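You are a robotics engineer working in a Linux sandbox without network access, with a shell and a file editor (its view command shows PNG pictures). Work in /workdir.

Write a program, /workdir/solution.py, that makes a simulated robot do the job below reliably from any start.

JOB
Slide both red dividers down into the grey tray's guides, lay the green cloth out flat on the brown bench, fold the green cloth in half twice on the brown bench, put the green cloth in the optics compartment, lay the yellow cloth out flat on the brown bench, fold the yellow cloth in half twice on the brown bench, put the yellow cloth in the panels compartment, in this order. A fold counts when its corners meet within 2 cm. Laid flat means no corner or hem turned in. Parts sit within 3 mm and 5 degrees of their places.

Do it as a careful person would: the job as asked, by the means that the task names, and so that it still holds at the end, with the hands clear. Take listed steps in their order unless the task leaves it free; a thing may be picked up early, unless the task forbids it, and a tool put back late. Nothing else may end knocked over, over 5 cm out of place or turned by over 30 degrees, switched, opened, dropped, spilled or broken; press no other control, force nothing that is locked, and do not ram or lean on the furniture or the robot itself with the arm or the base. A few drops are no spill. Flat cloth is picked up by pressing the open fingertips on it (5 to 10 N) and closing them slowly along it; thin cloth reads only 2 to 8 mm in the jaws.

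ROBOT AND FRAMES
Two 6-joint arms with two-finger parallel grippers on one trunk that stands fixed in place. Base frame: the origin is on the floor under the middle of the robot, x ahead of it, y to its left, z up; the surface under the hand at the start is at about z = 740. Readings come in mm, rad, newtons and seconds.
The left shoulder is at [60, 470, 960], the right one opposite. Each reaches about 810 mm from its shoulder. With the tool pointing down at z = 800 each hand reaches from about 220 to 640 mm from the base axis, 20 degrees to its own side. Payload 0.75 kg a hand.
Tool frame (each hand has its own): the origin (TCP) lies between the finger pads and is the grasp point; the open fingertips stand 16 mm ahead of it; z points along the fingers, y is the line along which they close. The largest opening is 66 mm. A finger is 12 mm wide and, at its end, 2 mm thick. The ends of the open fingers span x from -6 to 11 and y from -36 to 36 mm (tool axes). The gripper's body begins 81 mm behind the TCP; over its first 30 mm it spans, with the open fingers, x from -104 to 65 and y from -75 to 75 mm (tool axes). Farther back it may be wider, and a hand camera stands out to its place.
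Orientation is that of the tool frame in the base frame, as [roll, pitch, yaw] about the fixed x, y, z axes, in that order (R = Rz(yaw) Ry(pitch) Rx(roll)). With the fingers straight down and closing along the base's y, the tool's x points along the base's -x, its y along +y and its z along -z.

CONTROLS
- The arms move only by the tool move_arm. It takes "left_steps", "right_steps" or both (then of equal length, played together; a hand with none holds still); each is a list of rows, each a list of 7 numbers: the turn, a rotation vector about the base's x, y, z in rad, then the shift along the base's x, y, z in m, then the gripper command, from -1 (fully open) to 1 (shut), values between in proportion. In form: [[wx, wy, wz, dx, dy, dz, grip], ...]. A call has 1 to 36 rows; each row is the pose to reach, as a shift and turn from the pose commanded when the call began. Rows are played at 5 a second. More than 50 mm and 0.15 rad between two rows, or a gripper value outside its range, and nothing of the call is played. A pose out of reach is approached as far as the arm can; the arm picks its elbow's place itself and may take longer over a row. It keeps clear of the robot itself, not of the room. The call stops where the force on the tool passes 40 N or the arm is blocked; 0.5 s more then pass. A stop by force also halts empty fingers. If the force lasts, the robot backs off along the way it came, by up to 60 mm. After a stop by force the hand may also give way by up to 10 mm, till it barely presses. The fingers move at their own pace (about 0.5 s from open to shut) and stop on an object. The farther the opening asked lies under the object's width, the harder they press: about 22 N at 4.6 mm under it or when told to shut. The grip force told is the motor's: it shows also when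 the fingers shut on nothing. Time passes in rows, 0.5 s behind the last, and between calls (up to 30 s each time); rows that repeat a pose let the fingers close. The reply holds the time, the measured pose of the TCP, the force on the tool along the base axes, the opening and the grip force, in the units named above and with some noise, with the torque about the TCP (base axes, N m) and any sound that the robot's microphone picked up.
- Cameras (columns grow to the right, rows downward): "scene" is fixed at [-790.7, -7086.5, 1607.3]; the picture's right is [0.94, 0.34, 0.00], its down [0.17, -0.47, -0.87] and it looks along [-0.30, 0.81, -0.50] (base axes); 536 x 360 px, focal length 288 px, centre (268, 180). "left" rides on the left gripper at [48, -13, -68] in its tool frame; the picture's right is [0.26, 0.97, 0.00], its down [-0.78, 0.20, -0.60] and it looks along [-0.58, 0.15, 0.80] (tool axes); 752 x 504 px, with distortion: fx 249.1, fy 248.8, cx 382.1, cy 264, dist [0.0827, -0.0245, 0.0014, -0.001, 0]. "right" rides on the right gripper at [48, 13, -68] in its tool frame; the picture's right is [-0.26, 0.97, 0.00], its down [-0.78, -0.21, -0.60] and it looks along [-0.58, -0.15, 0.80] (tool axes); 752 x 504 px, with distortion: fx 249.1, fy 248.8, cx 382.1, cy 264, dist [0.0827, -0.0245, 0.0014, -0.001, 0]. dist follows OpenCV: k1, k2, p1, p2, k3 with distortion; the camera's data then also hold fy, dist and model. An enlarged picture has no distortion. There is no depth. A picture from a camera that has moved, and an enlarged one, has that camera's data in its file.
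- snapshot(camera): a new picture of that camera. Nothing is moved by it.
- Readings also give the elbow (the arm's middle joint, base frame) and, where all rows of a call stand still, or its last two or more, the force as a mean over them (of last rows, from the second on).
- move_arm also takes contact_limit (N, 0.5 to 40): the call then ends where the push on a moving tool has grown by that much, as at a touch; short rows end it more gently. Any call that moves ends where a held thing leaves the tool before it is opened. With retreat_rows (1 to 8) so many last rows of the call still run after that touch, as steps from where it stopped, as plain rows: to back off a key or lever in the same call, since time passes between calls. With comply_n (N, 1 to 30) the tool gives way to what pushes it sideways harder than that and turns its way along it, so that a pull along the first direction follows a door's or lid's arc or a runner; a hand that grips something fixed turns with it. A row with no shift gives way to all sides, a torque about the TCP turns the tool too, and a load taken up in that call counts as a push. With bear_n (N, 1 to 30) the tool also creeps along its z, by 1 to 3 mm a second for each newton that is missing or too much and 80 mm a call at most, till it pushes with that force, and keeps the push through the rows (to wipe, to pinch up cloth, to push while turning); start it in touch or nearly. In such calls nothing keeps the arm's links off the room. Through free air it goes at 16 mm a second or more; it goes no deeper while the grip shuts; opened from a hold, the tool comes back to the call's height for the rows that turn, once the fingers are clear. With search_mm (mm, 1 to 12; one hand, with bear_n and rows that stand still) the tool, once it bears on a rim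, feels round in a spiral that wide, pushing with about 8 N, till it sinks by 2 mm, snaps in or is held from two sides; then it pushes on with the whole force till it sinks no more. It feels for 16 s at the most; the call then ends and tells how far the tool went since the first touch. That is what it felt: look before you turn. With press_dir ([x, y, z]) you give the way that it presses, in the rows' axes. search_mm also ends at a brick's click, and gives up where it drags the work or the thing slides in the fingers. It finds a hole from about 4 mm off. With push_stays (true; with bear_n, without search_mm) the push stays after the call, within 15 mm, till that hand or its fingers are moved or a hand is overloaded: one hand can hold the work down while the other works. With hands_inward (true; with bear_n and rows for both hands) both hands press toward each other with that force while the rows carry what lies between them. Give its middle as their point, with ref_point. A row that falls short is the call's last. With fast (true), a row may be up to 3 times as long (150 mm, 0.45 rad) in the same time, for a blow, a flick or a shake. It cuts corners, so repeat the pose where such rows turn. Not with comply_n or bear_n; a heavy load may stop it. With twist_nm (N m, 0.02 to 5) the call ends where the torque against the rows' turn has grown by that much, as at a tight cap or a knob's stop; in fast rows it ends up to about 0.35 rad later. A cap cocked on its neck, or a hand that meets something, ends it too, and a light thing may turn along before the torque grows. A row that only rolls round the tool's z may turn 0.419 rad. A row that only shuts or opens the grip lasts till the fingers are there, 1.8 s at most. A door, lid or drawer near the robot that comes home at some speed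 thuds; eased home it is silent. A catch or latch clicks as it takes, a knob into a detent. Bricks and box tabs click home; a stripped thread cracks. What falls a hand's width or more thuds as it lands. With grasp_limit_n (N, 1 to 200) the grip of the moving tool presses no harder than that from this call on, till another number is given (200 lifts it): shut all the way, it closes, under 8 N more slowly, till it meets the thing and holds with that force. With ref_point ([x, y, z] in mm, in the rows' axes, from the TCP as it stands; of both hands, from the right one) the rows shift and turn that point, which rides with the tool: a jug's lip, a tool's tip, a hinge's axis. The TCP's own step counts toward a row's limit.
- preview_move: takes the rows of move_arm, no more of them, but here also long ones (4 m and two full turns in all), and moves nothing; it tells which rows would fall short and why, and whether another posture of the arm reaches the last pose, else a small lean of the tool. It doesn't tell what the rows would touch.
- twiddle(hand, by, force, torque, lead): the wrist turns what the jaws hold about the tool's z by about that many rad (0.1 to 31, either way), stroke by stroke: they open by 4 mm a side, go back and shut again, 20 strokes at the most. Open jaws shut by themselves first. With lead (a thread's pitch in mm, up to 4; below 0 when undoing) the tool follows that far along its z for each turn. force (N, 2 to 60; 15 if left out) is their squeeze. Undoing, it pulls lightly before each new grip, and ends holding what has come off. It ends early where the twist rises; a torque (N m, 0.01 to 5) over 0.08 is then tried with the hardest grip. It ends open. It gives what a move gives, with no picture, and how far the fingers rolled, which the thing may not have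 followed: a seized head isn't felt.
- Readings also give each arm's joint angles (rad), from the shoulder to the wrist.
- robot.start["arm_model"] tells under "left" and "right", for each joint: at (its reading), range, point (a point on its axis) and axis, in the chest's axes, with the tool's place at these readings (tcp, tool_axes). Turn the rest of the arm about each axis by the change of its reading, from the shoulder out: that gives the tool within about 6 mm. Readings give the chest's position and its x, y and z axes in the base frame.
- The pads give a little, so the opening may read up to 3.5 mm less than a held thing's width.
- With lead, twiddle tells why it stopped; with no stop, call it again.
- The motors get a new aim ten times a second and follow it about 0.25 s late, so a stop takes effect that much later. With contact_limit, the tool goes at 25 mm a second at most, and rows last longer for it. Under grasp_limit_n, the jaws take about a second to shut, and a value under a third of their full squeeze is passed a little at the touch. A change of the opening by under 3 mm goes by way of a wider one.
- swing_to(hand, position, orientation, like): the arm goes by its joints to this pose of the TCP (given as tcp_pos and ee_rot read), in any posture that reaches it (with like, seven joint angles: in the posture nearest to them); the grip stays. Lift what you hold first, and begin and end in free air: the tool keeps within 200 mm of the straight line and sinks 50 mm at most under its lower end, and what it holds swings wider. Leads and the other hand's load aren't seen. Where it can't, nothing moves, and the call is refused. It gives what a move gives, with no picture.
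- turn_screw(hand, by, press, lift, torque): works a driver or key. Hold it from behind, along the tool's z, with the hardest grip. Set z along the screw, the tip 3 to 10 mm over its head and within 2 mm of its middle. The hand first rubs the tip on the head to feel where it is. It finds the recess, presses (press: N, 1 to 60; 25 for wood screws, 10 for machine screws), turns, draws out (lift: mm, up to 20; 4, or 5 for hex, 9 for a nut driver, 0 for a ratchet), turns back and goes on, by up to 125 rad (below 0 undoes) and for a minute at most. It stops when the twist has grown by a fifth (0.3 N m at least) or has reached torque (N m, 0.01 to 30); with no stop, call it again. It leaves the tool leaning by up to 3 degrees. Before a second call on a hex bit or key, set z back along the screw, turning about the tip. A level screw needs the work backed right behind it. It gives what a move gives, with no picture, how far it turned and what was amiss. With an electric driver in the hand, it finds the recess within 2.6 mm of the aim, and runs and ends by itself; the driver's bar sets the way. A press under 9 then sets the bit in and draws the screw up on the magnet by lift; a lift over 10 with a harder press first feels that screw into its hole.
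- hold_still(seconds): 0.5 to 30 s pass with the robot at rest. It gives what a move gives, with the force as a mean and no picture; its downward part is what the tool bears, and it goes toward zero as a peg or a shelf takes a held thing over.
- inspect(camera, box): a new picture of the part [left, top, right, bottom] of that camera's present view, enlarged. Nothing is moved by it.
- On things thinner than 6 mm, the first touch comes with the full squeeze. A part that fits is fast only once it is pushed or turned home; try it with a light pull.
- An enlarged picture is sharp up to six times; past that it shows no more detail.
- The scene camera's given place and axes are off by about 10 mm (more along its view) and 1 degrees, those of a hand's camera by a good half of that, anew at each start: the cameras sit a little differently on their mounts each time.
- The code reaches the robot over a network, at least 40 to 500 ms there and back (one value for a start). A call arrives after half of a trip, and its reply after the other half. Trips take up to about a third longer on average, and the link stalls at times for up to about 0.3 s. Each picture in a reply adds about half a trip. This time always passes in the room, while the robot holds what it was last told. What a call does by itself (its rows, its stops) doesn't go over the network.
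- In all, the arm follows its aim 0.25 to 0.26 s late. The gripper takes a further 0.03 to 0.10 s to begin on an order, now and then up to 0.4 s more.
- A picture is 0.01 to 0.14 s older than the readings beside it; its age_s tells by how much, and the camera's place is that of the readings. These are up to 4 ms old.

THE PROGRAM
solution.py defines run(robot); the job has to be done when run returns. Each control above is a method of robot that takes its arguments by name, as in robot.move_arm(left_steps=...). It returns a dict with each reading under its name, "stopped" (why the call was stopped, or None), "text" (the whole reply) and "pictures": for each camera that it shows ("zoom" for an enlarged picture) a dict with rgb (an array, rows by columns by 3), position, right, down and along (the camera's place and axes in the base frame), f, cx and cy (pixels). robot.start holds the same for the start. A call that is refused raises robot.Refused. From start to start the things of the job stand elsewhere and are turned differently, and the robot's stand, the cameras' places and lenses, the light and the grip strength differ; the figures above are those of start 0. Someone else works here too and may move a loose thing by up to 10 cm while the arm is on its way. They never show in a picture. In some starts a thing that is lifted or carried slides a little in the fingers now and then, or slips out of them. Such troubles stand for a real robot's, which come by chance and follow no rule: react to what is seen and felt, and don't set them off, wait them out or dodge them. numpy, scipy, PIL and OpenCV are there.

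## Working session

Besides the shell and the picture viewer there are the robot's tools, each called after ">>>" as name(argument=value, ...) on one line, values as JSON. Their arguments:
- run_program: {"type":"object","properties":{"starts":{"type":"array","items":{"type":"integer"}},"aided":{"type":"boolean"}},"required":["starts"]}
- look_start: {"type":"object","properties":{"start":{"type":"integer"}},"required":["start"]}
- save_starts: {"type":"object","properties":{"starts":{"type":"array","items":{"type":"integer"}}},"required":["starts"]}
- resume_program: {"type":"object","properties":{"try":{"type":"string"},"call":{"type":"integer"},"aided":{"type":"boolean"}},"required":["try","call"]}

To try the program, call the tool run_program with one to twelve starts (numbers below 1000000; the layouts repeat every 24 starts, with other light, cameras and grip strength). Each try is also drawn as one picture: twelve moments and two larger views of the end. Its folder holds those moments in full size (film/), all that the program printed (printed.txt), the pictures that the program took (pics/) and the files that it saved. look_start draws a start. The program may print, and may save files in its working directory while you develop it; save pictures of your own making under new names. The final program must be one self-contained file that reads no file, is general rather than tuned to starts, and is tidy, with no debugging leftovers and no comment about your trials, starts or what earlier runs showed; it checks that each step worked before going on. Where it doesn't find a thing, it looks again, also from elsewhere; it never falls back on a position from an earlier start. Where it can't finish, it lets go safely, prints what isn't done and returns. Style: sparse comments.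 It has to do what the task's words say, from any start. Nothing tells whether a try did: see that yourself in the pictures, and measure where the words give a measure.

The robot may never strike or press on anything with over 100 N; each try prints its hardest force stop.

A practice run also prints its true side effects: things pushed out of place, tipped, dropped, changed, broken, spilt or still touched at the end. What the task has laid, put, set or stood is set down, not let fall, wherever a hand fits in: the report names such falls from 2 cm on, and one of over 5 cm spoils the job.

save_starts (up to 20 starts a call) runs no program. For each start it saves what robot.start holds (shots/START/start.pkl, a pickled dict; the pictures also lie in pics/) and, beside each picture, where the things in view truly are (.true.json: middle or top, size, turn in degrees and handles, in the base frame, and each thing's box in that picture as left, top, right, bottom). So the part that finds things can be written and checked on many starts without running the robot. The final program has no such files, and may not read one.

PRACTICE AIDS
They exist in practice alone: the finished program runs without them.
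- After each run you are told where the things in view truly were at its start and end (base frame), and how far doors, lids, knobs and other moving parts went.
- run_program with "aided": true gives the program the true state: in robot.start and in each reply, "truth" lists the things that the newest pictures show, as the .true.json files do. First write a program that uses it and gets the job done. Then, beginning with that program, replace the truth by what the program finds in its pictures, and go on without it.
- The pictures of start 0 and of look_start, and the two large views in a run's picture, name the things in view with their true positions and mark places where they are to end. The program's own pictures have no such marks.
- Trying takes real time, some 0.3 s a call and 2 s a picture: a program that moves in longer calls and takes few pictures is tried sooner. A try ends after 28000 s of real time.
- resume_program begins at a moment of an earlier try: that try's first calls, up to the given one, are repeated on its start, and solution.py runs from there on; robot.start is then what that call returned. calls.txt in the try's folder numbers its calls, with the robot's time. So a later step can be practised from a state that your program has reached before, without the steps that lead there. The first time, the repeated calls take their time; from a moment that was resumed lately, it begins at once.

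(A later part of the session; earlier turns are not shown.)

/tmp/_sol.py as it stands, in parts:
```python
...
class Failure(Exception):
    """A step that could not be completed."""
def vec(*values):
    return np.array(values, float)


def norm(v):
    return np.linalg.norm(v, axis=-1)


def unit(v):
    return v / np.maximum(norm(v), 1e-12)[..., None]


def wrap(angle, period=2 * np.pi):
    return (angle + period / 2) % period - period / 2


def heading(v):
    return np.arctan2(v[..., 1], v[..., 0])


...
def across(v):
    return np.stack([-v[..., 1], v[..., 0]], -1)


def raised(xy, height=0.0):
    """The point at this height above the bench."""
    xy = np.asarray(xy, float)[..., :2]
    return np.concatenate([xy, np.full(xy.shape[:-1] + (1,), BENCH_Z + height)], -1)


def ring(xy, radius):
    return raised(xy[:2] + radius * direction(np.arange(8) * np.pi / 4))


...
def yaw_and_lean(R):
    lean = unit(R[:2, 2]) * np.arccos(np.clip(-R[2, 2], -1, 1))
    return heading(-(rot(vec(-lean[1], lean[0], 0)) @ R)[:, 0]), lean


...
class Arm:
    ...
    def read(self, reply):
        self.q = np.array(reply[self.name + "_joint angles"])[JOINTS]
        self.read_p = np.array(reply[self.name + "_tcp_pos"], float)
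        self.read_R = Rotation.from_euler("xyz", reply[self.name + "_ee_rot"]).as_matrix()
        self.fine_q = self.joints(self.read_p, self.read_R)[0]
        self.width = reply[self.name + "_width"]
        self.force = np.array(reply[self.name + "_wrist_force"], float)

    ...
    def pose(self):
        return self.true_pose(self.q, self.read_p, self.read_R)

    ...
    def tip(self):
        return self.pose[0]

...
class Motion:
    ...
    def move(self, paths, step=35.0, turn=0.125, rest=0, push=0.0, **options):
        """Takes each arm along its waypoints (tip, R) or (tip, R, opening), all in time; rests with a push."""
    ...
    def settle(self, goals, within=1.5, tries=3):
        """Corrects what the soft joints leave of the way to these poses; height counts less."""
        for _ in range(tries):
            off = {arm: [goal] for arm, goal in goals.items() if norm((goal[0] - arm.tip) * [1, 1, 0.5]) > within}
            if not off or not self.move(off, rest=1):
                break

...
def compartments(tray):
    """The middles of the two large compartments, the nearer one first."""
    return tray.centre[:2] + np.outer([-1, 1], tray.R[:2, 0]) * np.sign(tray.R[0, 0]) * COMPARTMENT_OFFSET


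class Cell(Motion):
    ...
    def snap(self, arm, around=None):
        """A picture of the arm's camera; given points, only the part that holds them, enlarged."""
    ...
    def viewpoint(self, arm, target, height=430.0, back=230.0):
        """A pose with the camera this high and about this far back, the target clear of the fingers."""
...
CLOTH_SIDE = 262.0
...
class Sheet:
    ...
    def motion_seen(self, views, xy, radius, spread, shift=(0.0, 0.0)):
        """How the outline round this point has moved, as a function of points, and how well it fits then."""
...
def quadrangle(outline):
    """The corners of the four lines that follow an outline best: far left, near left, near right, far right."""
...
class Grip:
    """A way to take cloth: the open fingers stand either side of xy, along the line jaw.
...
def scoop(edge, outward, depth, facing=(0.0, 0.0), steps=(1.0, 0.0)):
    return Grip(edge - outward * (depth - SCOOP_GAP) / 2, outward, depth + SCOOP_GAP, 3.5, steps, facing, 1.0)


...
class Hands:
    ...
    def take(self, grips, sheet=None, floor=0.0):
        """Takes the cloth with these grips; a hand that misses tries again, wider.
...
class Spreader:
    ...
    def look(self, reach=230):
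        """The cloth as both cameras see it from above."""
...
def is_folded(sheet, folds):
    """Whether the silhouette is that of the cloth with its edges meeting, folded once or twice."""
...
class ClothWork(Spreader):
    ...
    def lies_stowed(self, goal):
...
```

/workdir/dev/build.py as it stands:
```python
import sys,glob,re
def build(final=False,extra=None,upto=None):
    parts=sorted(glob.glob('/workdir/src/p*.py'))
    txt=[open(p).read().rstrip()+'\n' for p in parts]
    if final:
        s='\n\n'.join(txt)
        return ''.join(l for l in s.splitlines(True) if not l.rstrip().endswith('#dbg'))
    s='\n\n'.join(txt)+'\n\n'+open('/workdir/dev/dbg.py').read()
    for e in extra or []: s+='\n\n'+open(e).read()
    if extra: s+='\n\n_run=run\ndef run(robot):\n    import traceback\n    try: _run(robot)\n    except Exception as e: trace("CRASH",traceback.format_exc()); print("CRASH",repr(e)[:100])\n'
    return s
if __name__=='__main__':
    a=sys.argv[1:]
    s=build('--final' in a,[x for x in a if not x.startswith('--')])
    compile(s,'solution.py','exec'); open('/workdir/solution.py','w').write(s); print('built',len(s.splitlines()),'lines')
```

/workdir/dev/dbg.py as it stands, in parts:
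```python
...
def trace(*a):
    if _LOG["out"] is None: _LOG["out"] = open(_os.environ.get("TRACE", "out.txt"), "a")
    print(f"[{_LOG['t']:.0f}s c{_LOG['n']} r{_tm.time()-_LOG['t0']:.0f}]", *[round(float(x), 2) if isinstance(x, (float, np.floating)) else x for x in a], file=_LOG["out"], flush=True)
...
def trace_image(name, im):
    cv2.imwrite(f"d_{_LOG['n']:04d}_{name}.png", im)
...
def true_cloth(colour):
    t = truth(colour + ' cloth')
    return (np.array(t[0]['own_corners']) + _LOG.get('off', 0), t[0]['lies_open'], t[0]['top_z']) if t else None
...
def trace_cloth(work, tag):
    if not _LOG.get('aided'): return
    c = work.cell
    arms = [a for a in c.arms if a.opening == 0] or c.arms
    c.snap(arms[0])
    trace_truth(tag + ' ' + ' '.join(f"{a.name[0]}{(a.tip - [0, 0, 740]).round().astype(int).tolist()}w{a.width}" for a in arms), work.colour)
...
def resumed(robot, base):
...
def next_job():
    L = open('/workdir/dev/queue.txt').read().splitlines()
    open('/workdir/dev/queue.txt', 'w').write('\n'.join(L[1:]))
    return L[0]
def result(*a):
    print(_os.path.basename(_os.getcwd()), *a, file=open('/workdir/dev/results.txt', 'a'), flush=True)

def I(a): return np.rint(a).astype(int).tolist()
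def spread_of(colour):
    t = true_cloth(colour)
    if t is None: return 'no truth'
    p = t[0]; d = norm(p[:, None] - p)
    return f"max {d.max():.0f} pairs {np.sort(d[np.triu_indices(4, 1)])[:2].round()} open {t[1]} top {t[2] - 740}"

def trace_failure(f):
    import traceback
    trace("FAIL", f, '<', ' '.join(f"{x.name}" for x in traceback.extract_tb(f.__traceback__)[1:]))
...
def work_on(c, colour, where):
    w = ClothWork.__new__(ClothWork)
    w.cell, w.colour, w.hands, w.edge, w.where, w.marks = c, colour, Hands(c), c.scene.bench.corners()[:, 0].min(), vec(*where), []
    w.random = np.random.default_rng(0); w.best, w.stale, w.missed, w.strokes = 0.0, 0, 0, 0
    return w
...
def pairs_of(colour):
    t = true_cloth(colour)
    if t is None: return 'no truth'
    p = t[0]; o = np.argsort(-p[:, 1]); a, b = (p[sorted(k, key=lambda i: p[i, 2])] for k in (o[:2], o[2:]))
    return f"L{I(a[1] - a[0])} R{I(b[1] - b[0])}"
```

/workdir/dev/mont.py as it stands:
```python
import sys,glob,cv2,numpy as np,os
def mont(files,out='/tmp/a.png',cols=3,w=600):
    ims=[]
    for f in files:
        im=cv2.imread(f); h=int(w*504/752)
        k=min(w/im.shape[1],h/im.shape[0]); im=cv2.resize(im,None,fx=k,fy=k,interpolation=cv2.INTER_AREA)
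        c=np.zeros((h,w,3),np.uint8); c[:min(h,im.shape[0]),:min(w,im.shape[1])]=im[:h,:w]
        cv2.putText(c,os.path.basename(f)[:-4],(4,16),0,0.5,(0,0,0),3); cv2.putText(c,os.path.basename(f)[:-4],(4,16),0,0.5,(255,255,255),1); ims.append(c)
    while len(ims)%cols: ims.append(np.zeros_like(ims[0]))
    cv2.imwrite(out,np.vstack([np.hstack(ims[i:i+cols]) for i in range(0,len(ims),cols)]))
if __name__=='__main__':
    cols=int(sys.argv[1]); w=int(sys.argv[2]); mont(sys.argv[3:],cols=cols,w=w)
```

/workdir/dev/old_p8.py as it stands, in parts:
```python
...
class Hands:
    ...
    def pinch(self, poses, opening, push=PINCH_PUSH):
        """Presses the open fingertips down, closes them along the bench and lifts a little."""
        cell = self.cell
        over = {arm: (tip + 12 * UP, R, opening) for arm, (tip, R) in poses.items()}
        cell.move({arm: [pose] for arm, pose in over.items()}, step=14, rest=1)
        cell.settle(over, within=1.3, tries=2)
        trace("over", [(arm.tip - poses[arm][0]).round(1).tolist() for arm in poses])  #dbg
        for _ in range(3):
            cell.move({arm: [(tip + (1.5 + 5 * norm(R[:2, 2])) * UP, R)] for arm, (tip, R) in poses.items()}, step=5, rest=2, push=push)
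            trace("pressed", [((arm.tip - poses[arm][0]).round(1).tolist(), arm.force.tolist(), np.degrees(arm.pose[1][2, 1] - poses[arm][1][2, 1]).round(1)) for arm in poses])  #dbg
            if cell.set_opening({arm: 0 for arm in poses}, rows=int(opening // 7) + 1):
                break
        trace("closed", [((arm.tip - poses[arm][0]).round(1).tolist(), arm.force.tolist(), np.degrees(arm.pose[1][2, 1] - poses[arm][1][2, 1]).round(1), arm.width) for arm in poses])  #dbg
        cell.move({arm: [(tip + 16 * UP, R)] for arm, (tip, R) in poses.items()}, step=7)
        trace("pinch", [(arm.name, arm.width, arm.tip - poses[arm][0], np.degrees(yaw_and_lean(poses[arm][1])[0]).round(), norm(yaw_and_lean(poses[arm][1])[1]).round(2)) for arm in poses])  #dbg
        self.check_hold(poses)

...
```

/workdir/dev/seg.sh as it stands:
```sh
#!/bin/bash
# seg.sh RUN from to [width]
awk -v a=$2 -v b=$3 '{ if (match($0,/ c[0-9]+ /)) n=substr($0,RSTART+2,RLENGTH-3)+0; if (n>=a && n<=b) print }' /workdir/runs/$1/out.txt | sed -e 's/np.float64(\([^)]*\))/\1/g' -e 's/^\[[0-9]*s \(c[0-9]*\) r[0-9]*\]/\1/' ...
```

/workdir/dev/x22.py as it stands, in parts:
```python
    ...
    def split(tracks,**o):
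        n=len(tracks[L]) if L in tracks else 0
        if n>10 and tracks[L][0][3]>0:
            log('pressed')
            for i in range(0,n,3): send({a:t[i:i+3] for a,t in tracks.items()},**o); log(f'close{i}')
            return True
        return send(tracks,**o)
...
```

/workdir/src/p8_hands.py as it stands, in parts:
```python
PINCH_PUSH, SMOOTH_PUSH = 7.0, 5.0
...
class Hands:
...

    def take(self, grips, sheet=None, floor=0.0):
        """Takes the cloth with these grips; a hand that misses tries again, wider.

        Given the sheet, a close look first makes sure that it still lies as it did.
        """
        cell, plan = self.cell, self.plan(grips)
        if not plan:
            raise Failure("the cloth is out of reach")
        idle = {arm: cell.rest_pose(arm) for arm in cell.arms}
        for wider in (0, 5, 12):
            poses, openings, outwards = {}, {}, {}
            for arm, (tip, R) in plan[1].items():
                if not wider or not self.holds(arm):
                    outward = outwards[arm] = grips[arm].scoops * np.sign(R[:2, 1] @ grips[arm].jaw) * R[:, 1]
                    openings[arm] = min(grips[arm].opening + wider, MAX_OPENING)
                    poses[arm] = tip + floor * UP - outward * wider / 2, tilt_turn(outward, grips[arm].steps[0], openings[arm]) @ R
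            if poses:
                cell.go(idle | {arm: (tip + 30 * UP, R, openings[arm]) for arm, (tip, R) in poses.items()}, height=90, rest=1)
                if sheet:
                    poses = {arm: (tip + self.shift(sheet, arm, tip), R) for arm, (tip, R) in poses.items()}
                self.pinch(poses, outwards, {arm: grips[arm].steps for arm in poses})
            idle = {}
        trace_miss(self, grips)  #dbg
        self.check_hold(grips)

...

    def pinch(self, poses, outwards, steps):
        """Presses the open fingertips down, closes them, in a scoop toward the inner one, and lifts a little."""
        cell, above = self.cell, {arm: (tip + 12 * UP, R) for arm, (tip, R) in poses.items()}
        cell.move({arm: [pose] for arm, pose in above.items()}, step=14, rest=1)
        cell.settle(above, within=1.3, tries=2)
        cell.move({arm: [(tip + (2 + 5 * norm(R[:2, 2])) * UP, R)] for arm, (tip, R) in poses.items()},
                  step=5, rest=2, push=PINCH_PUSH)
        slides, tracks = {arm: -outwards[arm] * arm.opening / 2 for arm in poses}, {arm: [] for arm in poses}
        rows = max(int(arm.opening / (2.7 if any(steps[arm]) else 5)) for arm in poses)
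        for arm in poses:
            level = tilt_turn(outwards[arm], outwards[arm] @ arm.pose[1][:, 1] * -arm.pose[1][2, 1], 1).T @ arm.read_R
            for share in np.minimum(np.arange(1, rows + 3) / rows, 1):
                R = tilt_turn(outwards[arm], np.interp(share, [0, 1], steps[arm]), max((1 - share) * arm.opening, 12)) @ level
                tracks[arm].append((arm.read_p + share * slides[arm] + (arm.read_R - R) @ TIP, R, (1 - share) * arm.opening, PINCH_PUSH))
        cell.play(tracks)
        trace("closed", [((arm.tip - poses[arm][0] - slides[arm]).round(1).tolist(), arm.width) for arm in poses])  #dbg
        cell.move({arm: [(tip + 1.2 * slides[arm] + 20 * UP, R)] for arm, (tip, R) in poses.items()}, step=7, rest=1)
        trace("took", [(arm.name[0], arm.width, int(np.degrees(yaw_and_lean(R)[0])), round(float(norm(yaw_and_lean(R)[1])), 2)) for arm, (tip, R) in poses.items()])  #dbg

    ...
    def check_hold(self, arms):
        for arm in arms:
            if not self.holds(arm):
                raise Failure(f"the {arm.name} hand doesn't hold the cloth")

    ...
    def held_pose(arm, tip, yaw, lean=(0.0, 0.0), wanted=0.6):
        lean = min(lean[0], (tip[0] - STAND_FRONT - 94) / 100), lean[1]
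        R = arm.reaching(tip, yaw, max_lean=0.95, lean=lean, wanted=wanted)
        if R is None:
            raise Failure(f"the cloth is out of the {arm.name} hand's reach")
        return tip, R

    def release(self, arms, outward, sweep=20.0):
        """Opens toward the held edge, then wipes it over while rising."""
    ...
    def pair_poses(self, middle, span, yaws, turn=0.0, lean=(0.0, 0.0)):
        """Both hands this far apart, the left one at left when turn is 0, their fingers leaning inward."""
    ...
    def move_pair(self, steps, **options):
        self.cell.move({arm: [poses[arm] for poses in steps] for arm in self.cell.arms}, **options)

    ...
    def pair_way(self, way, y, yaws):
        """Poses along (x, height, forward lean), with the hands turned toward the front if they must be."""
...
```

```bash
cd /workdir; for r in runs/064_*; do grep -n "RES F1" $r/out.txt | cut -d: -f1 | while read n; do echo "== $r"; sed -n "$((n-2)),$((n+16))p" $r/out.txt | grep -E "truth|took r|took \[|closed|drawn|RES F2|RES undone" | sed -e 's/^\[[0-9]*s \(c[0-9]*\) r[0-9]*\]/\1/' -e 's/, /,/g' | cut -c1-150; done; done
```

```text
== runs/064_start1
c238    truth [[252,-107,1],[279,-113,2],[285,147,4],[277,147,20]] 0.52 20.0
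c244 closed [([1.6,-3.3,1.7],0.0)]
c245 took [('r',0.0,-3,0.12)]
c251 closed [([2.1,-9.9,2.6],4.6)]
c252 took [('r',1.6,-3,0.1)]
c253 took r[317,-65,19]w1.6 [[287,-93,10],[287,-83,1],[284,148,2],[273,147,17]] 0.49 24.0
c255 drawn [  -7.61 -109.74] r[309,-176,44]w1.6 [[251,-190,18],[251,-170,1],[290,83,5],[267,69,13]] 0.5 45.0
c266    truth [[285,91,19],[237,-56,2],[293,94,4],[270,84,10]] 0.31 30.0
c266 RES undone 2 max 160 pairs [17. 19.] open 0.31 top 30.0
== runs/064_start3
c191    truth [[301,-128,7],[303,-123,3],[266,128,7],[281,132,13]] 0.51 16.0
c198 closed [([5.5,-1.5,3.0],6.1)]
c199 took [('r',1.8,8,0.12)]
c200 took r[363,-89,20]w1.8 [[308,-122,11],[319,-118,1],[266,129,7],[282,133,13]] 0.48 28.0
c202 drawn [  17.79 -118.67] r[378,-208,42]w1.8 [[315,-233,42],[344,-219,9],[270,17,8],[284,21,12]] 0.48 52.0
c218    truth [[264,26,2],[328,-30,12],[269,21,1],[278,27,6]] 0.27 23.0
c218 RES F2 max 86 pairs [ 7. 12.] open 0.27 top 23.0
c229 closed [([5.6,-1.1,9.0],2.5)]
== runs/064_start3
c346    truth [[309,-148,1],[300,-145,5],[283,110,3],[283,110,2]] 0.51 18.0
c351 closed [([2.9,-2.4,2.1],4.9)]
c352 took [('r',2.0,4,0.12)]
c353 took r[364,-114,20]w2.0 [[318,-141,3],[316,-116,37],[283,112,3],[282,112,2]] 0.46 37.0
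c355 drawn [  6.49 -89.77] r[368,-204,43]w2.0 [[311,-219,28],[299,-214,26],[297,37,3],[296,37,2]] 0.47 49.0
c370    truth [[306,39,14],[292,42,5],[298,44,5],[296,45,2]] 0.27 20.0
c370 RES F2 max 17 pairs [4. 6.] open 0.27 top 20.0
c381 closed [([2.2,-1.7,4.3],0.0)]
== runs/064_start3
c510    truth [[277,-116,1],[293,-109,9],[296,134,16],[300,134,6]] 0.49 17.0
c515 closed [([1.0,-1.4,1.7],1.8)]
c516 took [('r',1.4,-4,0.12)]
c517 took r[342,-94,21]w1.4 [[277,-116,1],[295,-96,23],[297,135,17],[300,135,6]] 0.47 32.0
c519 drawn [  -9.29 -109.61] r[330,-204,44]w1.4 [[237,-186,1],[285,-198,40],[275,39,12],[299,57,8]] 0.49 55.0
c531    truth [[225,-2,1],[313,72,1],[276,47,7],[299,64,1]] 0.32 32.0
c531 RES undone 2 max 115 pairs [16. 29.] open 0.32 top 32.0
c537 closed [([2.3,-0.6,2.2],1.6)]
c538 took [('l',1.6,-30,0.15)]
== runs/064_start3
c630    truth [[278,123,1],[288,-134,1],[302,-137,10],[288,120,3]] 0.5 15.0
c635 closed [([1.7,0.3,3.2],4.1)]
c636 took [('r',2.0,2,0.12)]
c637 took r[354,-102,19]w2.0 [[278,123,1],[296,-127,3],[303,-124,21],[288,121,3]] 0.47 37.0
c639 drawn [  4.3  -99.91] r[357,-201,44]w2.0 [[292,35,1],[296,-219,26],[301,-213,43],[301,32,3]] 0.49 57.0
c654    truth [[293,42,1],[296,42,12],[308,54,2],[301,40,2]] 0.26 32.0
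c654 RES F2 max 20 pairs [ 8. 11.] open 0.26 top 32.0
c665 closed [([0.5,-4.8,1.6],1.6)]
== runs/064_start9
c259    truth [[306,117,4],[293,-132,12],[280,-132,3],[298,118,1]] 0.51 12.0
c265 closed [([0.7,-21.8,2.7],6.0)]
c266 took [('r',1.6,-3,0.12)]
c267 took r[353,-121,21]w1.6 [[306,118,5],[292,-117,24],[281,-131,3],[298,118,1]] 0.5 25.0
c269 drawn [ -5.67 -89.82] r[347,-210,42]w1.6 [[301,44,6],[290,-212,21],[257,-187,-20],[300,57,1]] 0.51 47.0
c281    truth [[305,53,9],[309,66,1],[267,-62,-6],[301,60,1]] 0.31 34.0
c281 RES undone 2 max 135 pairs [10. 11.] open 0.31 top 34.0
c285 closed [([4.1,-0.8,4.9],2.8)]
c286 took [('l',1.6,20,0.3)]
== runs/064_start9
c413    truth [[253,-119,-19],[291,132,1],[308,133,4],[274,-113,11]] 0.51 17.0
c418 closed [([1.1,-7.1,2.6],4.4)]
c419 took [('r',1.6,-10,0.12)]
c420 took r[324,-100,20]w1.6 [[258,-118,-9],[291,132,1],[308,133,4],[281,-93,19]] 0.49 30.0
c422 drawn [-15.66 -88.63] r[305,-190,44]w1.6 [[270,-142,-76],[297,92,1],[292,68,6],[259,-172,33]] 0.47 44.0
c434    truth [[240,-50,-11],[313,133,1],[308,113,6],[330,102,5]] 0.33 31.0
c434 RES undone 2 max 197 pairs [21. 25.] open 0.33 top 31.0
c438 closed [([0.3,-3.9,4.6],2.4)]
c439 took [('l',2.4,-63,0.3)]
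```

```bash
cd /workdir; cat > dev/x35.py <<'EOF'
def run(robot):
    job = next_job(); P = dict(push=7, d=26, st=(4., 4.), sh=0.5, where=(345, 0), colour='green', tilt=0.3, kind='scoop', ins=15, op=38); P.update(eval('dict(' + job + ')'))
    globals()['PINCH_PUSH'] = P['push']; globals()['MOST_TILT'] = P['tilt']
    trace(job, _tm.strftime('%T'))
    c = resumed(robot, P['base']); w = work_on(c, P['colour'], P['where']); h = w.hands
    sheet = w.look(190); fl, nl, nr, fr = quadrangle(sheet.outline); t0 = true_cloth(w.colour)[0] - [0, 0, 740]
    grips, twos = {}, {}
    for arm, n_, f_ in ((c.left, nl, fl), (c.right, nr, fr)):
        out = unit(nl + fl - nr - fr) * arm.side
        edge, _ = sheet.edge(norm(sheet.outline - (n_ + P['sh'] * (f_ - n_))).argmin())
        d = unit(out + unit(n_ - f_))
        grips[arm] = scoop(edge, out, P['d'], steps=P['st']) if P['kind'] == 'scoop' else Grip(n_ - P['ins'] * d, across(d), P['op'], 3.5)
        two = np.argsort(norm(t0[:, :2] - n_))[:2]; twos[arm] = two[np.argsort(t0[two, 2])]
    h.holds = lambda a: True
    h.take(grips)
    c.move({a: [(raised(a.tip[:2] - vec(-8, 20 * a.side), 75), a.pose[1])] for a in grips}, step=20, rest=1)
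    c.snap(c.left); t = true_cloth(w.colour)[0] - [0, 0, 740]
    out = ' | '.join(f"{a.name[0]} w{a.width} z{I(t[twos[a], 2])} apart {I(norm(t[twos[a][0]] - t[twos[a][1]]))}" for a in grips)
    trace('RES', out, _tm.strftime('%T')); result(job, '|', out)
EOF
python3 dev/build.py dev/x35.py
cat > dev/queue.txt <<'EOF'
base='064_start1'
base='064_start1',push=14
base='064_start1',push=12,d=46
base='064_start1',push=12,st=(8.,6.),tilt=0.5
base='064_start1',push=10,kind='tip'
EOF
echo "--- x35" >> dev/results.txt
```

```text
built 2393 lines
```

>>> resume_program(try="069_start1", call=235, aided=true)

```text
start 1: the program ran to its end; ended at 466 s after 12 calls; force stops 0; side effects: optics cloth is still touched; picture: runs/074_start1/film.png
truly, at the start (base frame, mm): divider middle [394.0, -157.0, 762.0], turned 166.0 degrees; divider middle [550.0, -75.0, 762.0], turned -170.0 degrees; green cloth middle [341.0, 162.0, 758.0], its own corners [[331.0, 151.0, 740.0], [301.0, 97.0, 749.0], [329.0, 117.0, 776.0], [384.0, 235.0, 741.0]], 27% lying open; brown bench top [585.0, -100.0, 740.0], turned -90.0 degrees; optics compartment top [365.0, -410.0, 744.0], turned -90.0 degrees; yellow cloth middle [532.0, 215.0, 762.0], its own corners [[502.0, 321.0, 741.0], [490.0, 219.0, 741.0], [473.0, 172.0, 741.0], [595.0, 140.0, 743.0]], 23% lying open; panels compartment top [589.0, -410.0, 744.0], turned -90.0 degrees
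truly, at the end (base frame, mm): divider middle [498.0, -409.0, 766.0], turned 90.0 degrees; divider middle [456.0, -410.0, 766.0], turned 90.0 degrees; green cloth middle [334.0, 0.0, 756.0], its own corners [[273.0, -133.0, 741.0], [282.0, -84.0, 816.0], [297.0, 114.0, 798.0], [278.0, 125.0, 744.0]], 46% lying open; brown bench top [585.0, -100.0, 740.0], turned -90.0 degrees; yellow cloth middle [661.0, 345.0, 756.0], its own corners [[600.0, 316.0, 757.0], [620.0, 411.0, 742.0], [673.0, 307.0, 741.0], [642.0, 373.0, 740.0]], 18% lying open; cloth tray middle [476.0, -410.0, 757.0], turned -90.0 degrees
```

>>> resume_program(try="069_start1", call=235, aided=true)

```text
start 1: the program ran to its end; ended at 464 s after 11 calls; force stops 1, the hardest at 45 N; side effects: none; picture: runs/075_start1/film.png
truly, at the start (base frame, mm): divider middle [394.0, -157.0, 762.0], turned 166.0 degrees; divider middle [550.0, -75.0, 762.0], turned -170.0 degrees; green cloth middle [341.0, 162.0, 758.0], its own corners [[331.0, 151.0, 740.0], [301.0, 97.0, 749.0], [329.0, 117.0, 776.0], [384.0, 235.0, 741.0]], 27% lying open; brown bench top [585.0, -100.0, 740.0], turned -90.0 degrees; optics compartment top [365.0, -410.0, 744.0], turned -90.0 degrees; yellow cloth middle [532.0, 215.0, 762.0], its own corners [[502.0, 321.0, 741.0], [490.0, 219.0, 741.0], [473.0, 172.0, 741.0], [595.0, 140.0, 743.0]], 23% lying open; panels compartment top [589.0, -410.0, 744.0], turned -90.0 degrees
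truly, at the end (base frame, mm): divider middle [498.0, -409.0, 766.0], turned 90.0 degrees; divider middle [456.0, -410.0, 766.0], turned 90.0 degrees; green cloth middle [334.0, -2.0, 742.0], its own corners [[275.0, -137.0, 741.0], [280.0, -130.0, 748.0], [278.0, 127.0, 748.0], [274.0, 125.0, 741.0]], 50% lying open; brown bench top [585.0, -100.0, 740.0], turned -90.0 degrees; yellow cloth middle [661.0, 345.0, 756.0], its own corners [[600.0, 316.0, 757.0], [620.0, 411.0, 742.0], [673.0, 307.0, 741.0], [642.0, 373.0, 740.0]], 18% lying open; cloth tray middle [476.0, -410.0, 757.0], turned -90.0 degrees
```

>>> resume_program(try="069_start1", call=235, aided=true)

```text
start 1: the program ran to its end; ended at 463 s after 9 calls; force stops 1, the hardest at 42 N; side effects: optics cloth is still touched; picture: runs/076_start1/film.png
truly, at the start (base frame, mm): divider middle [394.0, -157.0, 762.0], turned 166.0 degrees; divider middle [550.0, -75.0, 762.0], turned -170.0 degrees; green cloth middle [341.0, 162.0, 758.0], its own corners [[331.0, 151.0, 740.0], [301.0, 97.0, 749.0], [329.0, 117.0, 776.0], [384.0, 235.0, 741.0]], 27% lying open; brown bench top [585.0, -100.0, 740.0], turned -90.0 degrees; optics compartment top [365.0, -410.0, 744.0], turned -90.0 degrees; yellow cloth middle [532.0, 215.0, 762.0], its own corners [[502.0, 321.0, 741.0], [490.0, 219.0, 741.0], [473.0, 172.0, 741.0], [595.0, 140.0, 743.0]], 23% lying open; panels compartment top [589.0, -410.0, 744.0], turned -90.0 degrees
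truly, at the end (base frame, mm): divider middle [498.0, -409.0, 766.0], turned 90.0 degrees; divider middle [456.0, -410.0, 766.0], turned 90.0 degrees; green cloth middle [334.0, 4.0, 747.0], its own corners [[284.0, -99.0, 778.0], [282.0, -90.0, 772.0], [331.0, 101.0, 753.0], [273.0, 123.0, 745.0]], 42% lying open; brown bench top [585.0, -100.0, 740.0], turned -90.0 degrees; optics compartment top [364.0, -410.0, 744.0], turned -90.0 degrees; yellow cloth middle [661.0, 345.0, 756.0], its own corners [[600.0, 316.0, 757.0], [620.0, 411.0, 742.0], [673.0, 307.0, 741.0], [642.0, 373.0, 740.0]], 18% lying open; panels compartment top [588.0, -410.0, 744.0], turned -90.0 degrees; cloth tray middle [476.0, -410.0, 757.0], turned -90.0 degrees
CRASH Failure('the hands would meet')
```

>>> resume_program(try="069_start1", call=235, aided=true)

```text
start 1: the program ran to its end; ended at 464 s after 11 calls; force stops 1, the hardest at 50 N; side effects: optics cloth is still touched; picture: runs/077_start1/film.png
truly, at the start (base frame, mm): divider middle [394.0, -157.0, 762.0], turned 166.0 degrees; divider middle [550.0, -75.0, 762.0], turned -170.0 degrees; green cloth middle [341.0, 162.0, 758.0], its own corners [[331.0, 151.0, 740.0], [301.0, 97.0, 749.0], [329.0, 117.0, 776.0], [384.0, 235.0, 741.0]], 27% lying open; brown bench top [585.0, -100.0, 740.0], turned -90.0 degrees; optics compartment top [365.0, -410.0, 744.0], turned -90.0 degrees; yellow cloth middle [532.0, 215.0, 762.0], its own corners [[502.0, 321.0, 741.0], [490.0, 219.0, 741.0], [473.0, 172.0, 741.0], [595.0, 140.0, 743.0]], 23% lying open; panels compartment top [589.0, -410.0, 744.0], turned -90.0 degrees
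truly, at the end (base frame, mm): divider middle [498.0, -409.0, 766.0], turned 90.0 degrees; divider middle [456.0, -410.0, 766.0], turned 90.0 degrees; green cloth middle [336.0, -1.0, 749.0], its own corners [[275.0, -131.0, 741.0], [280.0, -124.0, 749.0], [304.0, 116.0, 798.0], [277.0, 128.0, 744.0]], 47% lying open; brown bench top [585.0, -100.0, 740.0], turned -90.0 degrees; yellow cloth middle [661.0, 345.0, 756.0], its own corners [[600.0, 316.0, 757.0], [620.0, 411.0, 742.0], [673.0, 307.0, 741.0], [642.0, 373.0, 740.0]], 18% lying open; cloth tray middle [476.0, -410.0, 757.0], turned -90.0 degrees
```

>>> resume_program(try="069_start1", call=235, aided=true)

```text
start 1: the program ran to its end; ended at 467 s after 13 calls; force stops 0; side effects: optics cloth is still touched; picture: runs/078_start1/film.png
truly, at the start (base frame, mm): divider middle [394.0, -157.0, 762.0], turned 166.0 degrees; divider middle [550.0, -75.0, 762.0], turned -170.0 degrees; green cloth middle [341.0, 162.0, 758.0], its own corners [[331.0, 151.0, 740.0], [301.0, 97.0, 749.0], [329.0, 117.0, 776.0], [384.0, 235.0, 741.0]], 27% lying open; brown bench top [585.0, -100.0, 740.0], turned -90.0 degrees; optics compartment top [365.0, -410.0, 744.0], turned -90.0 degrees; yellow cloth middle [532.0, 215.0, 762.0], its own corners [[502.0, 321.0, 741.0], [490.0, 219.0, 741.0], [473.0, 172.0, 741.0], [595.0, 140.0, 743.0]], 23% lying open; panels compartment top [589.0, -410.0, 744.0], turned -90.0 degrees
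truly, at the end (base frame, mm): green cloth middle [325.0, 5.0, 775.0], its own corners [[289.0, -113.0, 822.0], [295.0, -86.0, 835.0], [282.0, 110.0, 822.0], [285.0, 107.0, 820.0]], 37% lying open; brown bench top [585.0, -100.0, 740.0], turned -90.0 degrees; yellow cloth middle [661.0, 345.0, 756.0], its own corners [[600.0, 316.0, 757.0], [620.0, 411.0, 742.0], [673.0, 307.0, 741.0], [642.0, 373.0, 740.0]], 18% lying open; cloth tray middle [476.0, -410.0, 757.0], turned -90.0 degrees
```

```bash
cd /workdir; tail -5 dev/results.txt; grep -h closed runs/07[4-8]*/out.txt
```

```text
--- x35
074_start1 base='064_start1' | l w1.6 z[4, 58] apart 58 | r w1.8 z[1, 76] apart 90
075_start1 base='064_start1',push=14 | l w0.0 z[1, 8] apart 8 | r w0.0 z[1, 8] apart 11
077_start1 base='064_start1',push=12,st=(8.,6.),tilt=0.5 | l w1.6 z[4, 58] apart 62 | r w0.0 z[1, 9] apart 12
078_start1 base='064_start1',push=10,kind='tip' | l w2.1 z[80, 82] apart 4 | r w1.6 z[82, 95] apart 31
[462s c9 r17] closed [([6.5, 2.9, 2.5], 4.4), ([2.0, -11.2, 2.3], 4.4)]
[460s c8 r14] closed [([1.5, 30.6, 1.7], 9.0), ([1.0, -27.4, 2.9], 7.8)]
[461s c8 r21] closed [([1.3, 37.7, 1.5], 32.0), ([0.2, -39.5, 2.3], 32.7)]
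[460s c8 r12] closed [([2.8, 23.5, 2.9], 10.8), ([1.2, -27.4, 5.5], 15.4)]
[464s c10 r30] closed [([-2.1, 0.5, 3.2], 2.1), ([-3.4, 0.9, 1.8], 1.8)]
```

```bash
cd /workdir; cat > /tmp/lag.py <<'EOF'
import re,glob,numpy as np
rows=[]
for f in sorted(glob.glob('runs/064_*/out.txt')):
    L=open(f).read().replace('np.float64','').splitlines(); ctx=''
    for i,l in enumerate(L):
        if 'RES flat' in l: ctx='farhem'
        elif 'RES F1' in l: ctx='end'
        elif 'RES F2' in l: ctx='pack'
        elif '] pair' in l: ctx='hem' if ', 32.0' in l or '], 32' in l else 'tip'
        elif '] look' in l: ctx='other'
        if '] closed' in l and ctx in('farhem','end','pack','hem'):
            for e,w in eval(l.split('closed')[1]): rows.append((ctx,*e,w))
for k in ('farhem','hem','end','pack'):
    a=np.array([r[1:] for r in rows if r[0]==k]); print(k,len(a)); print('  x',a[:,0].round().astype(int).tolist()); print('  y',a[:,1].round().astype(int).tolist())
EOF
python3 /tmp/lag.py | cut -c1-330
```

```text
farhem 20
  x [1, 4, 2, 4, 3, -2, 2, 3, 0, 2, 0, 2, 1, 4, 1, 5, 4, 5, 2, 5]
  y [1, -1, 0, -2, 0, -1, 1, -2, 4, -4, 1, 0, 1, -1, 3, -2, 3, -2, 2, -6]
hem 49
  x [-5, -5, -5, -6, 1, -6, -8, -5, -4, -7, -5, 4, 1, -5, -6, -7, -4, -5, -5, -5, -1, -4, 1, 1, 3, -2, -5, -3, -8, -6, -5, -4, -5, 4, 5, -5, -6, -8, -4, -10, -2, -9, -4, -4, -3, -7, -2, -6, -3]
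  y [-2, 2, -4, 2, 5, 4, 6, -4, 2, -3, 1, -1, -2, -3, 4, -3, 2, -5, 1, -4, 1, -4, 3, -1, 2, 0, 3, 0, 1, -2, 2, 5, 3, 4, -4, -2, 2, -3, 0, -6, 2, -3, 1, -3, 3, -5, 0, -1, 1]
end 8
  x [2, 2, 6, 3, 1, 2, 1, 1]
  y [-3, -10, -2, -2, -1, 0, -22, -7]
pack 4
  x [6, 2, 5, 0]
  y [-1, -2, -5, -5]
```

```bash
cd /workdir; cp -r src dev/src_064; python3 - <<'EOF'
import re
p='src/p8_hands.py'
import glob; p=glob.glob('src/p8*')[0]; s=open(p).read()
s=s.replace("def take(self, grips, sheet=None, floor=0.0):","def take(self, grips, sheet=None, floor=0.0, push=PINCH_PUSH):")
s=s.replace("self.pinch(poses, outwards, {arm: grips[arm].steps for arm in poses})","self.pinch(poses, outwards, {arm: grips[arm].steps for arm in poses}, push)")
s=s.replace("def pinch(self, poses, outwards, steps):","def pinch(self, poses, outwards, steps, push):")
s=s.replace("step=5, rest=2, push=PINCH_PUSH)","step=5, rest=2, push=push)").replace("(1 - share) * arm.opening, PINCH_PUSH))","(1 - share) * arm.opening, push))")
open(p,'w').write(s)
EOF
cat > dev/x36.py <<'EOF'
def strip_y(w):
    left = w.cell.left; x = w.edge + 18 + CLOTH_SIDE / 4
    return left.shoulder[1] - np.sqrt(P['reach'] ** 2 - (x - left.shoulder[0]) ** 2) + CLOTH_SIDE / 2 - 9

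def first_fold(w, sheet):
    cell, hands = w.cell, w.hands
    fl, nl, nr, fr = quadrangle(sheet.outline)
    ends = {cell.left: (fl + nl) / 2, cell.right: (fr + nr) / 2}
    along = unit(ends[cell.left] - ends[cell.right])
    grips = {a: Grip(e - a.side * P['inset'] * along, across(along), P['op'], 3.5, facing=-a.side * along) for a, e in ends.items()}
    hands.take(grips, sheet, push=10)
    trace_cloth(w, 'took')
    yaws = {a: -a.side * np.pi / 2 for a in cell.arms}
    y = strip_y(w); e = w.edge; x0 = e + 18
    mid = (cell.left.tip + cell.right.tip) / 2
    span = norm(cell.left.tip - cell.right.tip); turn = wrap(heading(along) - np.pi / 2)
    hands.move_pair([hands.pair_poses(raised(mid, 60), span, {a: yaws[a] + turn for a in yaws}, turn), hands.pair_poses(raised(mid, 135), span, yaws)], step=16, rest=2)
    trace_cloth(w, 'hanging')
    way = [(e - 20, 135, -0.4), (e - 15, 75, -0.5), (e + 40, 45, -0.5), (e + 85, 25, -0.35), (x0 + 95, 16, -0.3), (x0 + 117, 11, -0.3)]
    hands.move_pair(hands.pair_way(way, y, yaws), step=16, rest=1)
    trace_cloth(w, 'laid')
    hands.release(cell.arms, vec(1, 0), 12)
    w.where = vec(x0 + 65, y)

def second_fold(w, sheet):
    cell, hands, (arm, watcher) = w.cell, w.hands, w.cell.arms
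    far_left, near_left, near_right, far_right = quadrangle(sheet.outline)
    end, other_end = (near_right + far_right) / 2, (near_left + far_left) / 2
    outward = unit(end - other_end)
    hands.take({arm: scoop(end, outward, P['d'], steps=P['st'])}, sheet, push=P['push'])
    trace_cloth(w, "took")
    yaw, lean = yaw_and_lean(arm.pose[1]); start = arm.tip[:2]
    top = start + P['draw'] * outward; shift = (P['draw'] + P['k']) * outward
    cell.move({arm: [hands.held_pose(arm, raised(xy, h), yaw, lean, 0.3) for xy, h in ((start + 10 * outward, 50), (top, 70), (top, P['h']))],
               watcher: [cell.viewpoint(watcher, raised(other_end + shift), height=P['wh'], back=P['wb'])]}, step=12, rest=1)
    trace_cloth(w, f"drawn")
    def measured(shift, spread):
        views = [cell.snap(watcher, ring(other_end + shift, 120))]
        trace_image('watch', views[0].rgb[..., ::-1])
        moved, misfit = sheet.motion_seen(views, other_end, 90, spread, shift)
        if misfit > 4: raise Failure("the lower half has moved")
        w.where = moved(other_end + outward * CLOTH_SIDE / 4)
        return moved
    moved = measured(shift, [10, 20, 0.1])
    def arc(moved, steps):
        goal, way = moved(other_end + P['over'] * outward), moved(other_end) - moved(other_end + outward)
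        turned = yaw + wrap(heading(way) - heading(-outward))
        return [hands.held_pose(arm, raised(goal - far * way, h), turned, 0 * way, 0.3) for far, h in steps]
    cell.move({arm: arc(moved, [(125, 100), (90, 80)])}, step=14, rest=1)
    hands.check_hold([arm])
    moved = measured(moved(other_end) - other_end, [10, 10, 0.1])
    path = arc(moved, [(66, 66), (30, 39), (0, 13)])
    cell.move({arm: path}, step=14, rest=1)
    cell.settle({arm: path[-1]}, within=2, tries=1)
    trace_cloth(w, "turned")
    hands.release([arm], -outward)
    trace_cloth(w, "released")

def stow(w, sheet, compartment):
    cell, hands, arm = w.cell, w.hands, w.cell.right
    goal = compartments(cell.scene.tray)[compartment]
    fl, nl, nr, fr = quadrangle(sheet.outline)
    outward = unit(fr - nl); ins = P['ins']
    hands.take({arm: Grip(fr - ins * outward, across(outward), 2 * ins + 12, 3.5)}, sheet, push=P['push2'])
    trace_cloth(w, "took")
    way = unit(cell.scene.tray.R[:2, 0] * np.sign(cell.scene.tray.R[0, 0]) - cell.scene.tray.R[:2, 1] * np.sign(cell.scene.tray.R[1, 1]))
    start, (yaw, lean) = arm.tip[:2], yaw_and_lean(arm.pose[1])
    half = CLOTH_SIDE / 4 * 2 ** 0.5; length = 2 * half - ins
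    turned = yaw + wrap(heading(way) - heading(outward)); end = goal + way * (half - ins + P['beyond']); rim = goal - way * 122
    if P['mode'] == 'hang':
        path = [(start, 0.5 * length, yaw, lean), (start - outward * 0.15 * length, length, yaw, lean),
                (start - outward * 0.2 * length, length + 45, yaw, lean), (rim - way * 10, length + 45, turned, 0 * way)]
        cell.move({arm: [hands.held_pose(arm, raised(xy, height), *turn) for xy, height, *turn in path]}, step=16, rest=2)
        trace_cloth(w, "hanging")
        path = [(rim + way * 15, length + 25), (rim + way * 35, length - 8), (rim + way * 75, length - 35), (end - way * 65, 75), (end - way * 20, 35), (end, 17)]
    else:
        path = [(start + 30 * outward, 45), (rim - way * 30, 70), (rim + way * 30, 75), (end - way * 65, 62), (end - way * 20, 35), (end, 17)]
    cell.move({arm: [hands.held_pose(arm, raised(xy, height), turned) for xy, height in path]}, step=10, rest=1)
    trace_cloth(w, "laid")
    hands.release([arm], way, 0)
    w.where = goal
    return w.lies_stowed(goal)

def run(robot):
    global P
    job = next_job(); P = dict(reach=598, inset=14, op=32, where=(415, 0), colour='green', do='12', d=26, st=(4., 4.), push=7, draw=25, k=55, h=115, wh=300, wb=200, over=6,
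                               ins=20, push2=7, mode='hang', beyond=0, comp=0); P.update(eval('dict(' + job + ')'))
    trace(job, _tm.strftime('%T'))
    c = resumed(robot, P['base']); w = work_on(c, P['colour'], P['where']); out = []
    sheet = w.look(230 if '1' in P['do'] else 190)
    try:
        if '1' in P['do']:
            first_fold(w, sheet); sheet = w.look(190); out += ['F1', is_folded(sheet, 1), pairs_of(w.colour)]; trace('RES', *out)
        if '2' in P['do']:
            second_fold(w, sheet); sheet = w.look(140); out += ['F2', is_folded(sheet, 2), spread_of(w.colour)]; trace('RES', *out)
        if 's' in P['do']:
            out += ['stow', stow(w, sheet, P['comp']), spread_of(w.colour)]
    except Failure as f: trace_failure(f); out += [f]
    trace('RES', *out, _tm.strftime('%T')); result(job, '|', *out)
EOF
python3 dev/build.py dev/x36.py
cat > dev/queue.txt <<'EOF'
base='064_start1'
base='064_start12'
base='064_start3'
EOF
echo "--- x36" >> dev/results.txt
```

```text
built 2473 lines
```

>>> resume_program(try="064_start1", call=213, aided=true)

```text
start 1: the program ran to its end; ended at 456 s after 29 calls; force stops 0; side effects: optics cloth is still touched; picture: runs/079_start1/film.png
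truly, at the start (base frame, mm): divider middle [394.0, -157.0, 762.0], turned 166.0 degrees; divider middle [550.0, -75.0, 762.0], turned -170.0 degrees; green cloth middle [341.0, 162.0, 758.0], its own corners [[331.0, 151.0, 740.0], [301.0, 97.0, 749.0], [329.0, 117.0, 776.0], [384.0, 235.0, 741.0]], 27% lying open; brown bench top [585.0, -100.0, 740.0], turned -90.0 degrees; optics compartment top [365.0, -410.0, 744.0], turned -90.0 degrees; yellow cloth middle [532.0, 215.0, 762.0], its own corners [[502.0, 321.0, 741.0], [490.0, 219.0, 741.0], [473.0, 172.0, 741.0], [595.0, 140.0, 743.0]], 23% lying open; panels compartment top [589.0, -410.0, 744.0], turned -90.0 degrees
truly, at the end (base frame, mm): divider middle [498.0, -409.0, 766.0], turned 90.0 degrees; divider middle [456.0, -410.0, 766.0], turned 90.0 degrees; green cloth middle [319.0, 53.0, 745.0], its own corners [[275.0, -77.0, 741.0], [283.0, -45.0, 777.0], [267.0, 183.0, 748.0], [263.0, 176.0, 741.0]], 45% lying open; brown bench top [585.0, -100.0, 740.0], turned -90.0 degrees; optics compartment top [364.0, -410.0, 744.0], turned -90.0 degrees; yellow cloth middle [661.0, 345.0, 756.0], its own corners [[600.0, 316.0, 757.0], [620.0, 411.0, 742.0], [673.0, 307.0, 741.0], [642.0, 373.0, 740.0]], 18% lying open; panels compartment top [588.0, -410.0, 744.0], turned -90.0 degrees; cloth tray middle [476.0, -410.0, 757.0], turned -90.0 degrees
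```

```bash
cd /workdir; dev/seg.sh 079_start1 0 100 170
```

```text
c0 base='064_start1' 04:35:12
c3 look green area 0.981 sure 1.00 sides [255. 263. 260. 257.] gaps [3.4 6.4 7.  3.7] [[541,128],[286,150],[274,-112],[533,-129]]
c3    truth [[530,-126,17],[279,-111,9],[290,146,7],[541,125,1]] 0.96 17.0
c5 motion [0.   1.05] -0.75 0.39 59
c6 motion [-0.38 -1.17] 0.04 0.72 56
c11 closed [([3.3,-0.2,3.4],7.4),([1.8,1.5,3.6],1.6)]
c12 took [('l',1.8,-92,0.3),('r',1.6,87,0.3)]
c13 took l[412,129,19]w1.8 r[401,-110,16]w1.6 [[511,-134,11],[295,-114,8],[307,143,6],[519,124,1]] 0.83 31.0
c15 hanging l[404,130,135]w1.8 r[404,-108,135]w1.6 [[405,-128,19],[390,-115,21],[400,139,21],[406,130,21]] 0.12 145.0
c17 laid l[373,172,17]w1.8 r[373,-65,15]w1.6 [[259,-87,1],[264,-76,10],[266,182,8],[261,175,2]] 0.45 27.0
c22 look green area 0.491 sure 1.00 sides [137. 273. 115. 258.] gaps [ 9.3 11.2  5.5  0.5] [[399,174],[263,187],[254,-87],[369,-83]]
c22    truth [[259,-90,1],[263,-79,9],[270,180,9],[265,174,1]] 0.48 28.0
c22 folded? 1 [  6.  11. -16.  -4.] [ 9. 11.  5.  0.] 13.39
c22 RES F1 False L[5,6,8] R[4,11,8]
c24 motion [-0.19 -0.57] 0.07 0.38 57
c27 closed [([-8.5,-5.0,5.1],1.4)]
c28 took [('l',1.2,-20,0.46)]
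c29 took l[324,-52,14]w1.2 [[277,-79,1],[285,-47,37],[269,181,8],[265,174,1]] 0.45 37.0
c29 FAIL the hands would meet < second_fold move
c29 RES F1 False L[5,6,8] R[4,11,8] the hands would meet 04:36:56
```

```bash
cd /workdir; python3 dev/mont.py 3 480 $(ls runs/079_start1/pics/*.png | tail -6)
```

```text
(no output)
```

View /tmp/a.png

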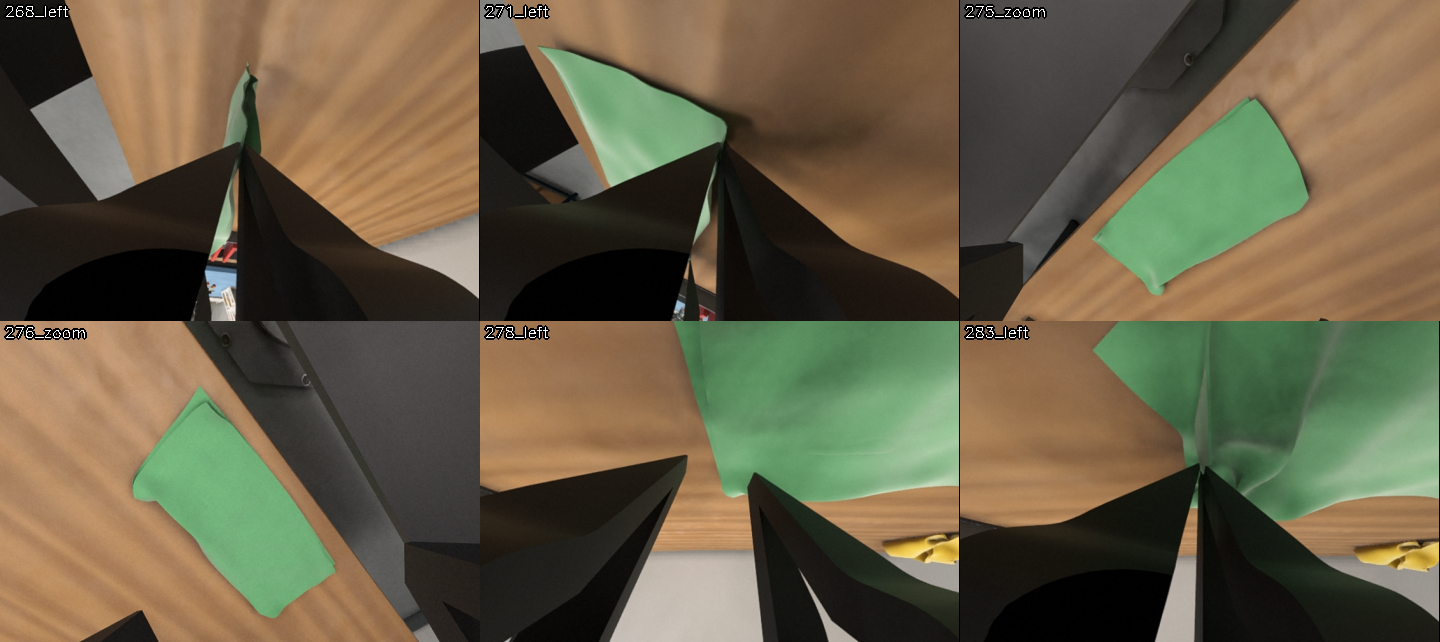

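```bash
cd /workdir; sed -i 's/reach=598/reach=560/; s/wh=300, wb=200/wh=330, wb=330/; s/draw=25/draw=60/; s/op=32/op=30/' dev/x36.py; python3 dev/build.py dev/x36.py
cat > dev/queue.txt <<'EOF'
base='064_start1'
base='064_start12'
base='064_start3'
EOF
python3 - <<'EOF'
import cv2,glob
f=sorted(glob.glob('/workdir/runs/079_start1/pics/27[56]_zoom.png'))
import numpy as np
cv2.imwrite('/tmp/a.png',np.hstack([cv2.imread(x) for x in f]))
EOF
```

```text
built 2473 lines
```

View /tmp/a.png

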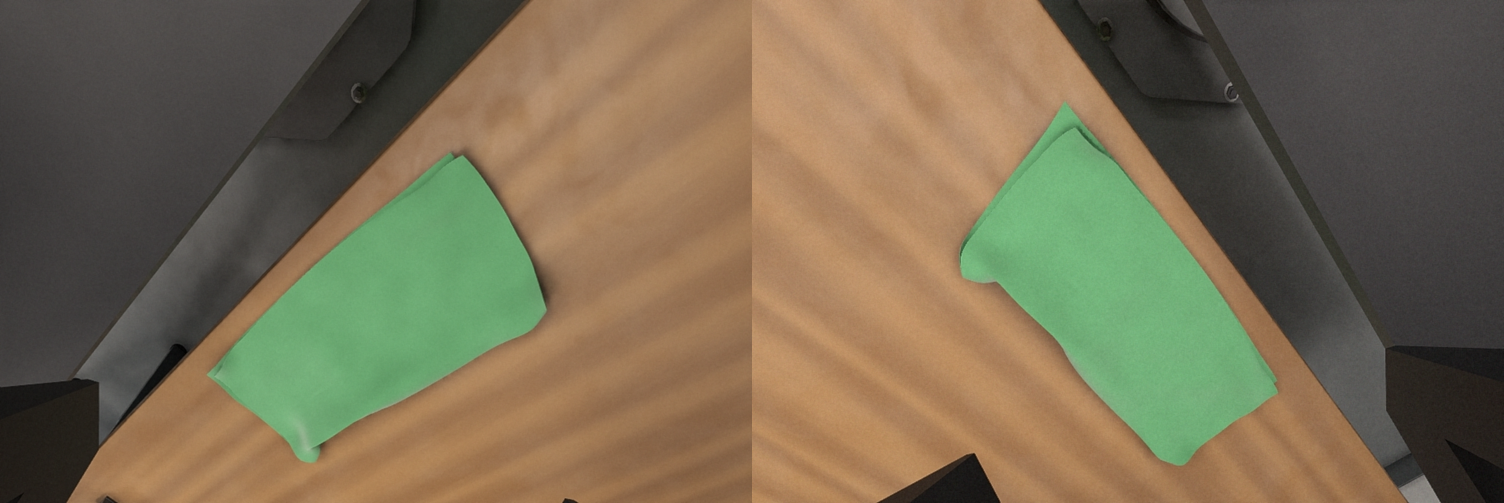

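>>> resume_program(try="064_start1", call=213, aided=true)

```text
start 1: the program ran to its end; ended at 477 s after 42 calls; force stops 0; side effects: none; picture: runs/080_start1/film.png
truly, at the start (base frame, mm): divider middle [394.0, -157.0, 762.0], turned 166.0 degrees; divider middle [550.0, -75.0, 762.0], turned -170.0 degrees; green cloth middle [341.0, 162.0, 758.0], its own corners [[331.0, 151.0, 740.0], [301.0, 97.0, 749.0], [329.0, 117.0, 776.0], [384.0, 235.0, 741.0]], 27% lying open; brown bench top [585.0, -100.0, 740.0], turned -90.0 degrees; optics compartment top [365.0, -410.0, 744.0], turned -90.0 degrees; yellow cloth middle [532.0, 215.0, 762.0], its own corners [[502.0, 321.0, 741.0], [490.0, 219.0, 741.0], [473.0, 172.0, 741.0], [595.0, 140.0, 743.0]], 23% lying open; panels compartment top [589.0, -410.0, 744.0], turned -90.0 degrees
truly, at the end (base frame, mm): divider middle [498.0, -409.0, 766.0], turned 90.0 degrees; divider middle [456.0, -410.0, 766.0], turned 90.0 degrees; green cloth middle [305.0, 95.0, 745.0], its own corners [[255.0, 153.0, 764.0], [253.0, 160.0, 746.0], [246.0, 156.0, 744.0], [247.0, 153.0, 741.0]], 26% lying open; brown bench top [585.0, -100.0, 740.0], turned -90.0 degrees; yellow cloth middle [661.0, 345.0, 756.0], its own corners [[600.0, 316.0, 757.0], [620.0, 411.0, 742.0], [673.0, 307.0, 741.0], [642.0, 373.0, 740.0]], 18% lying open
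```

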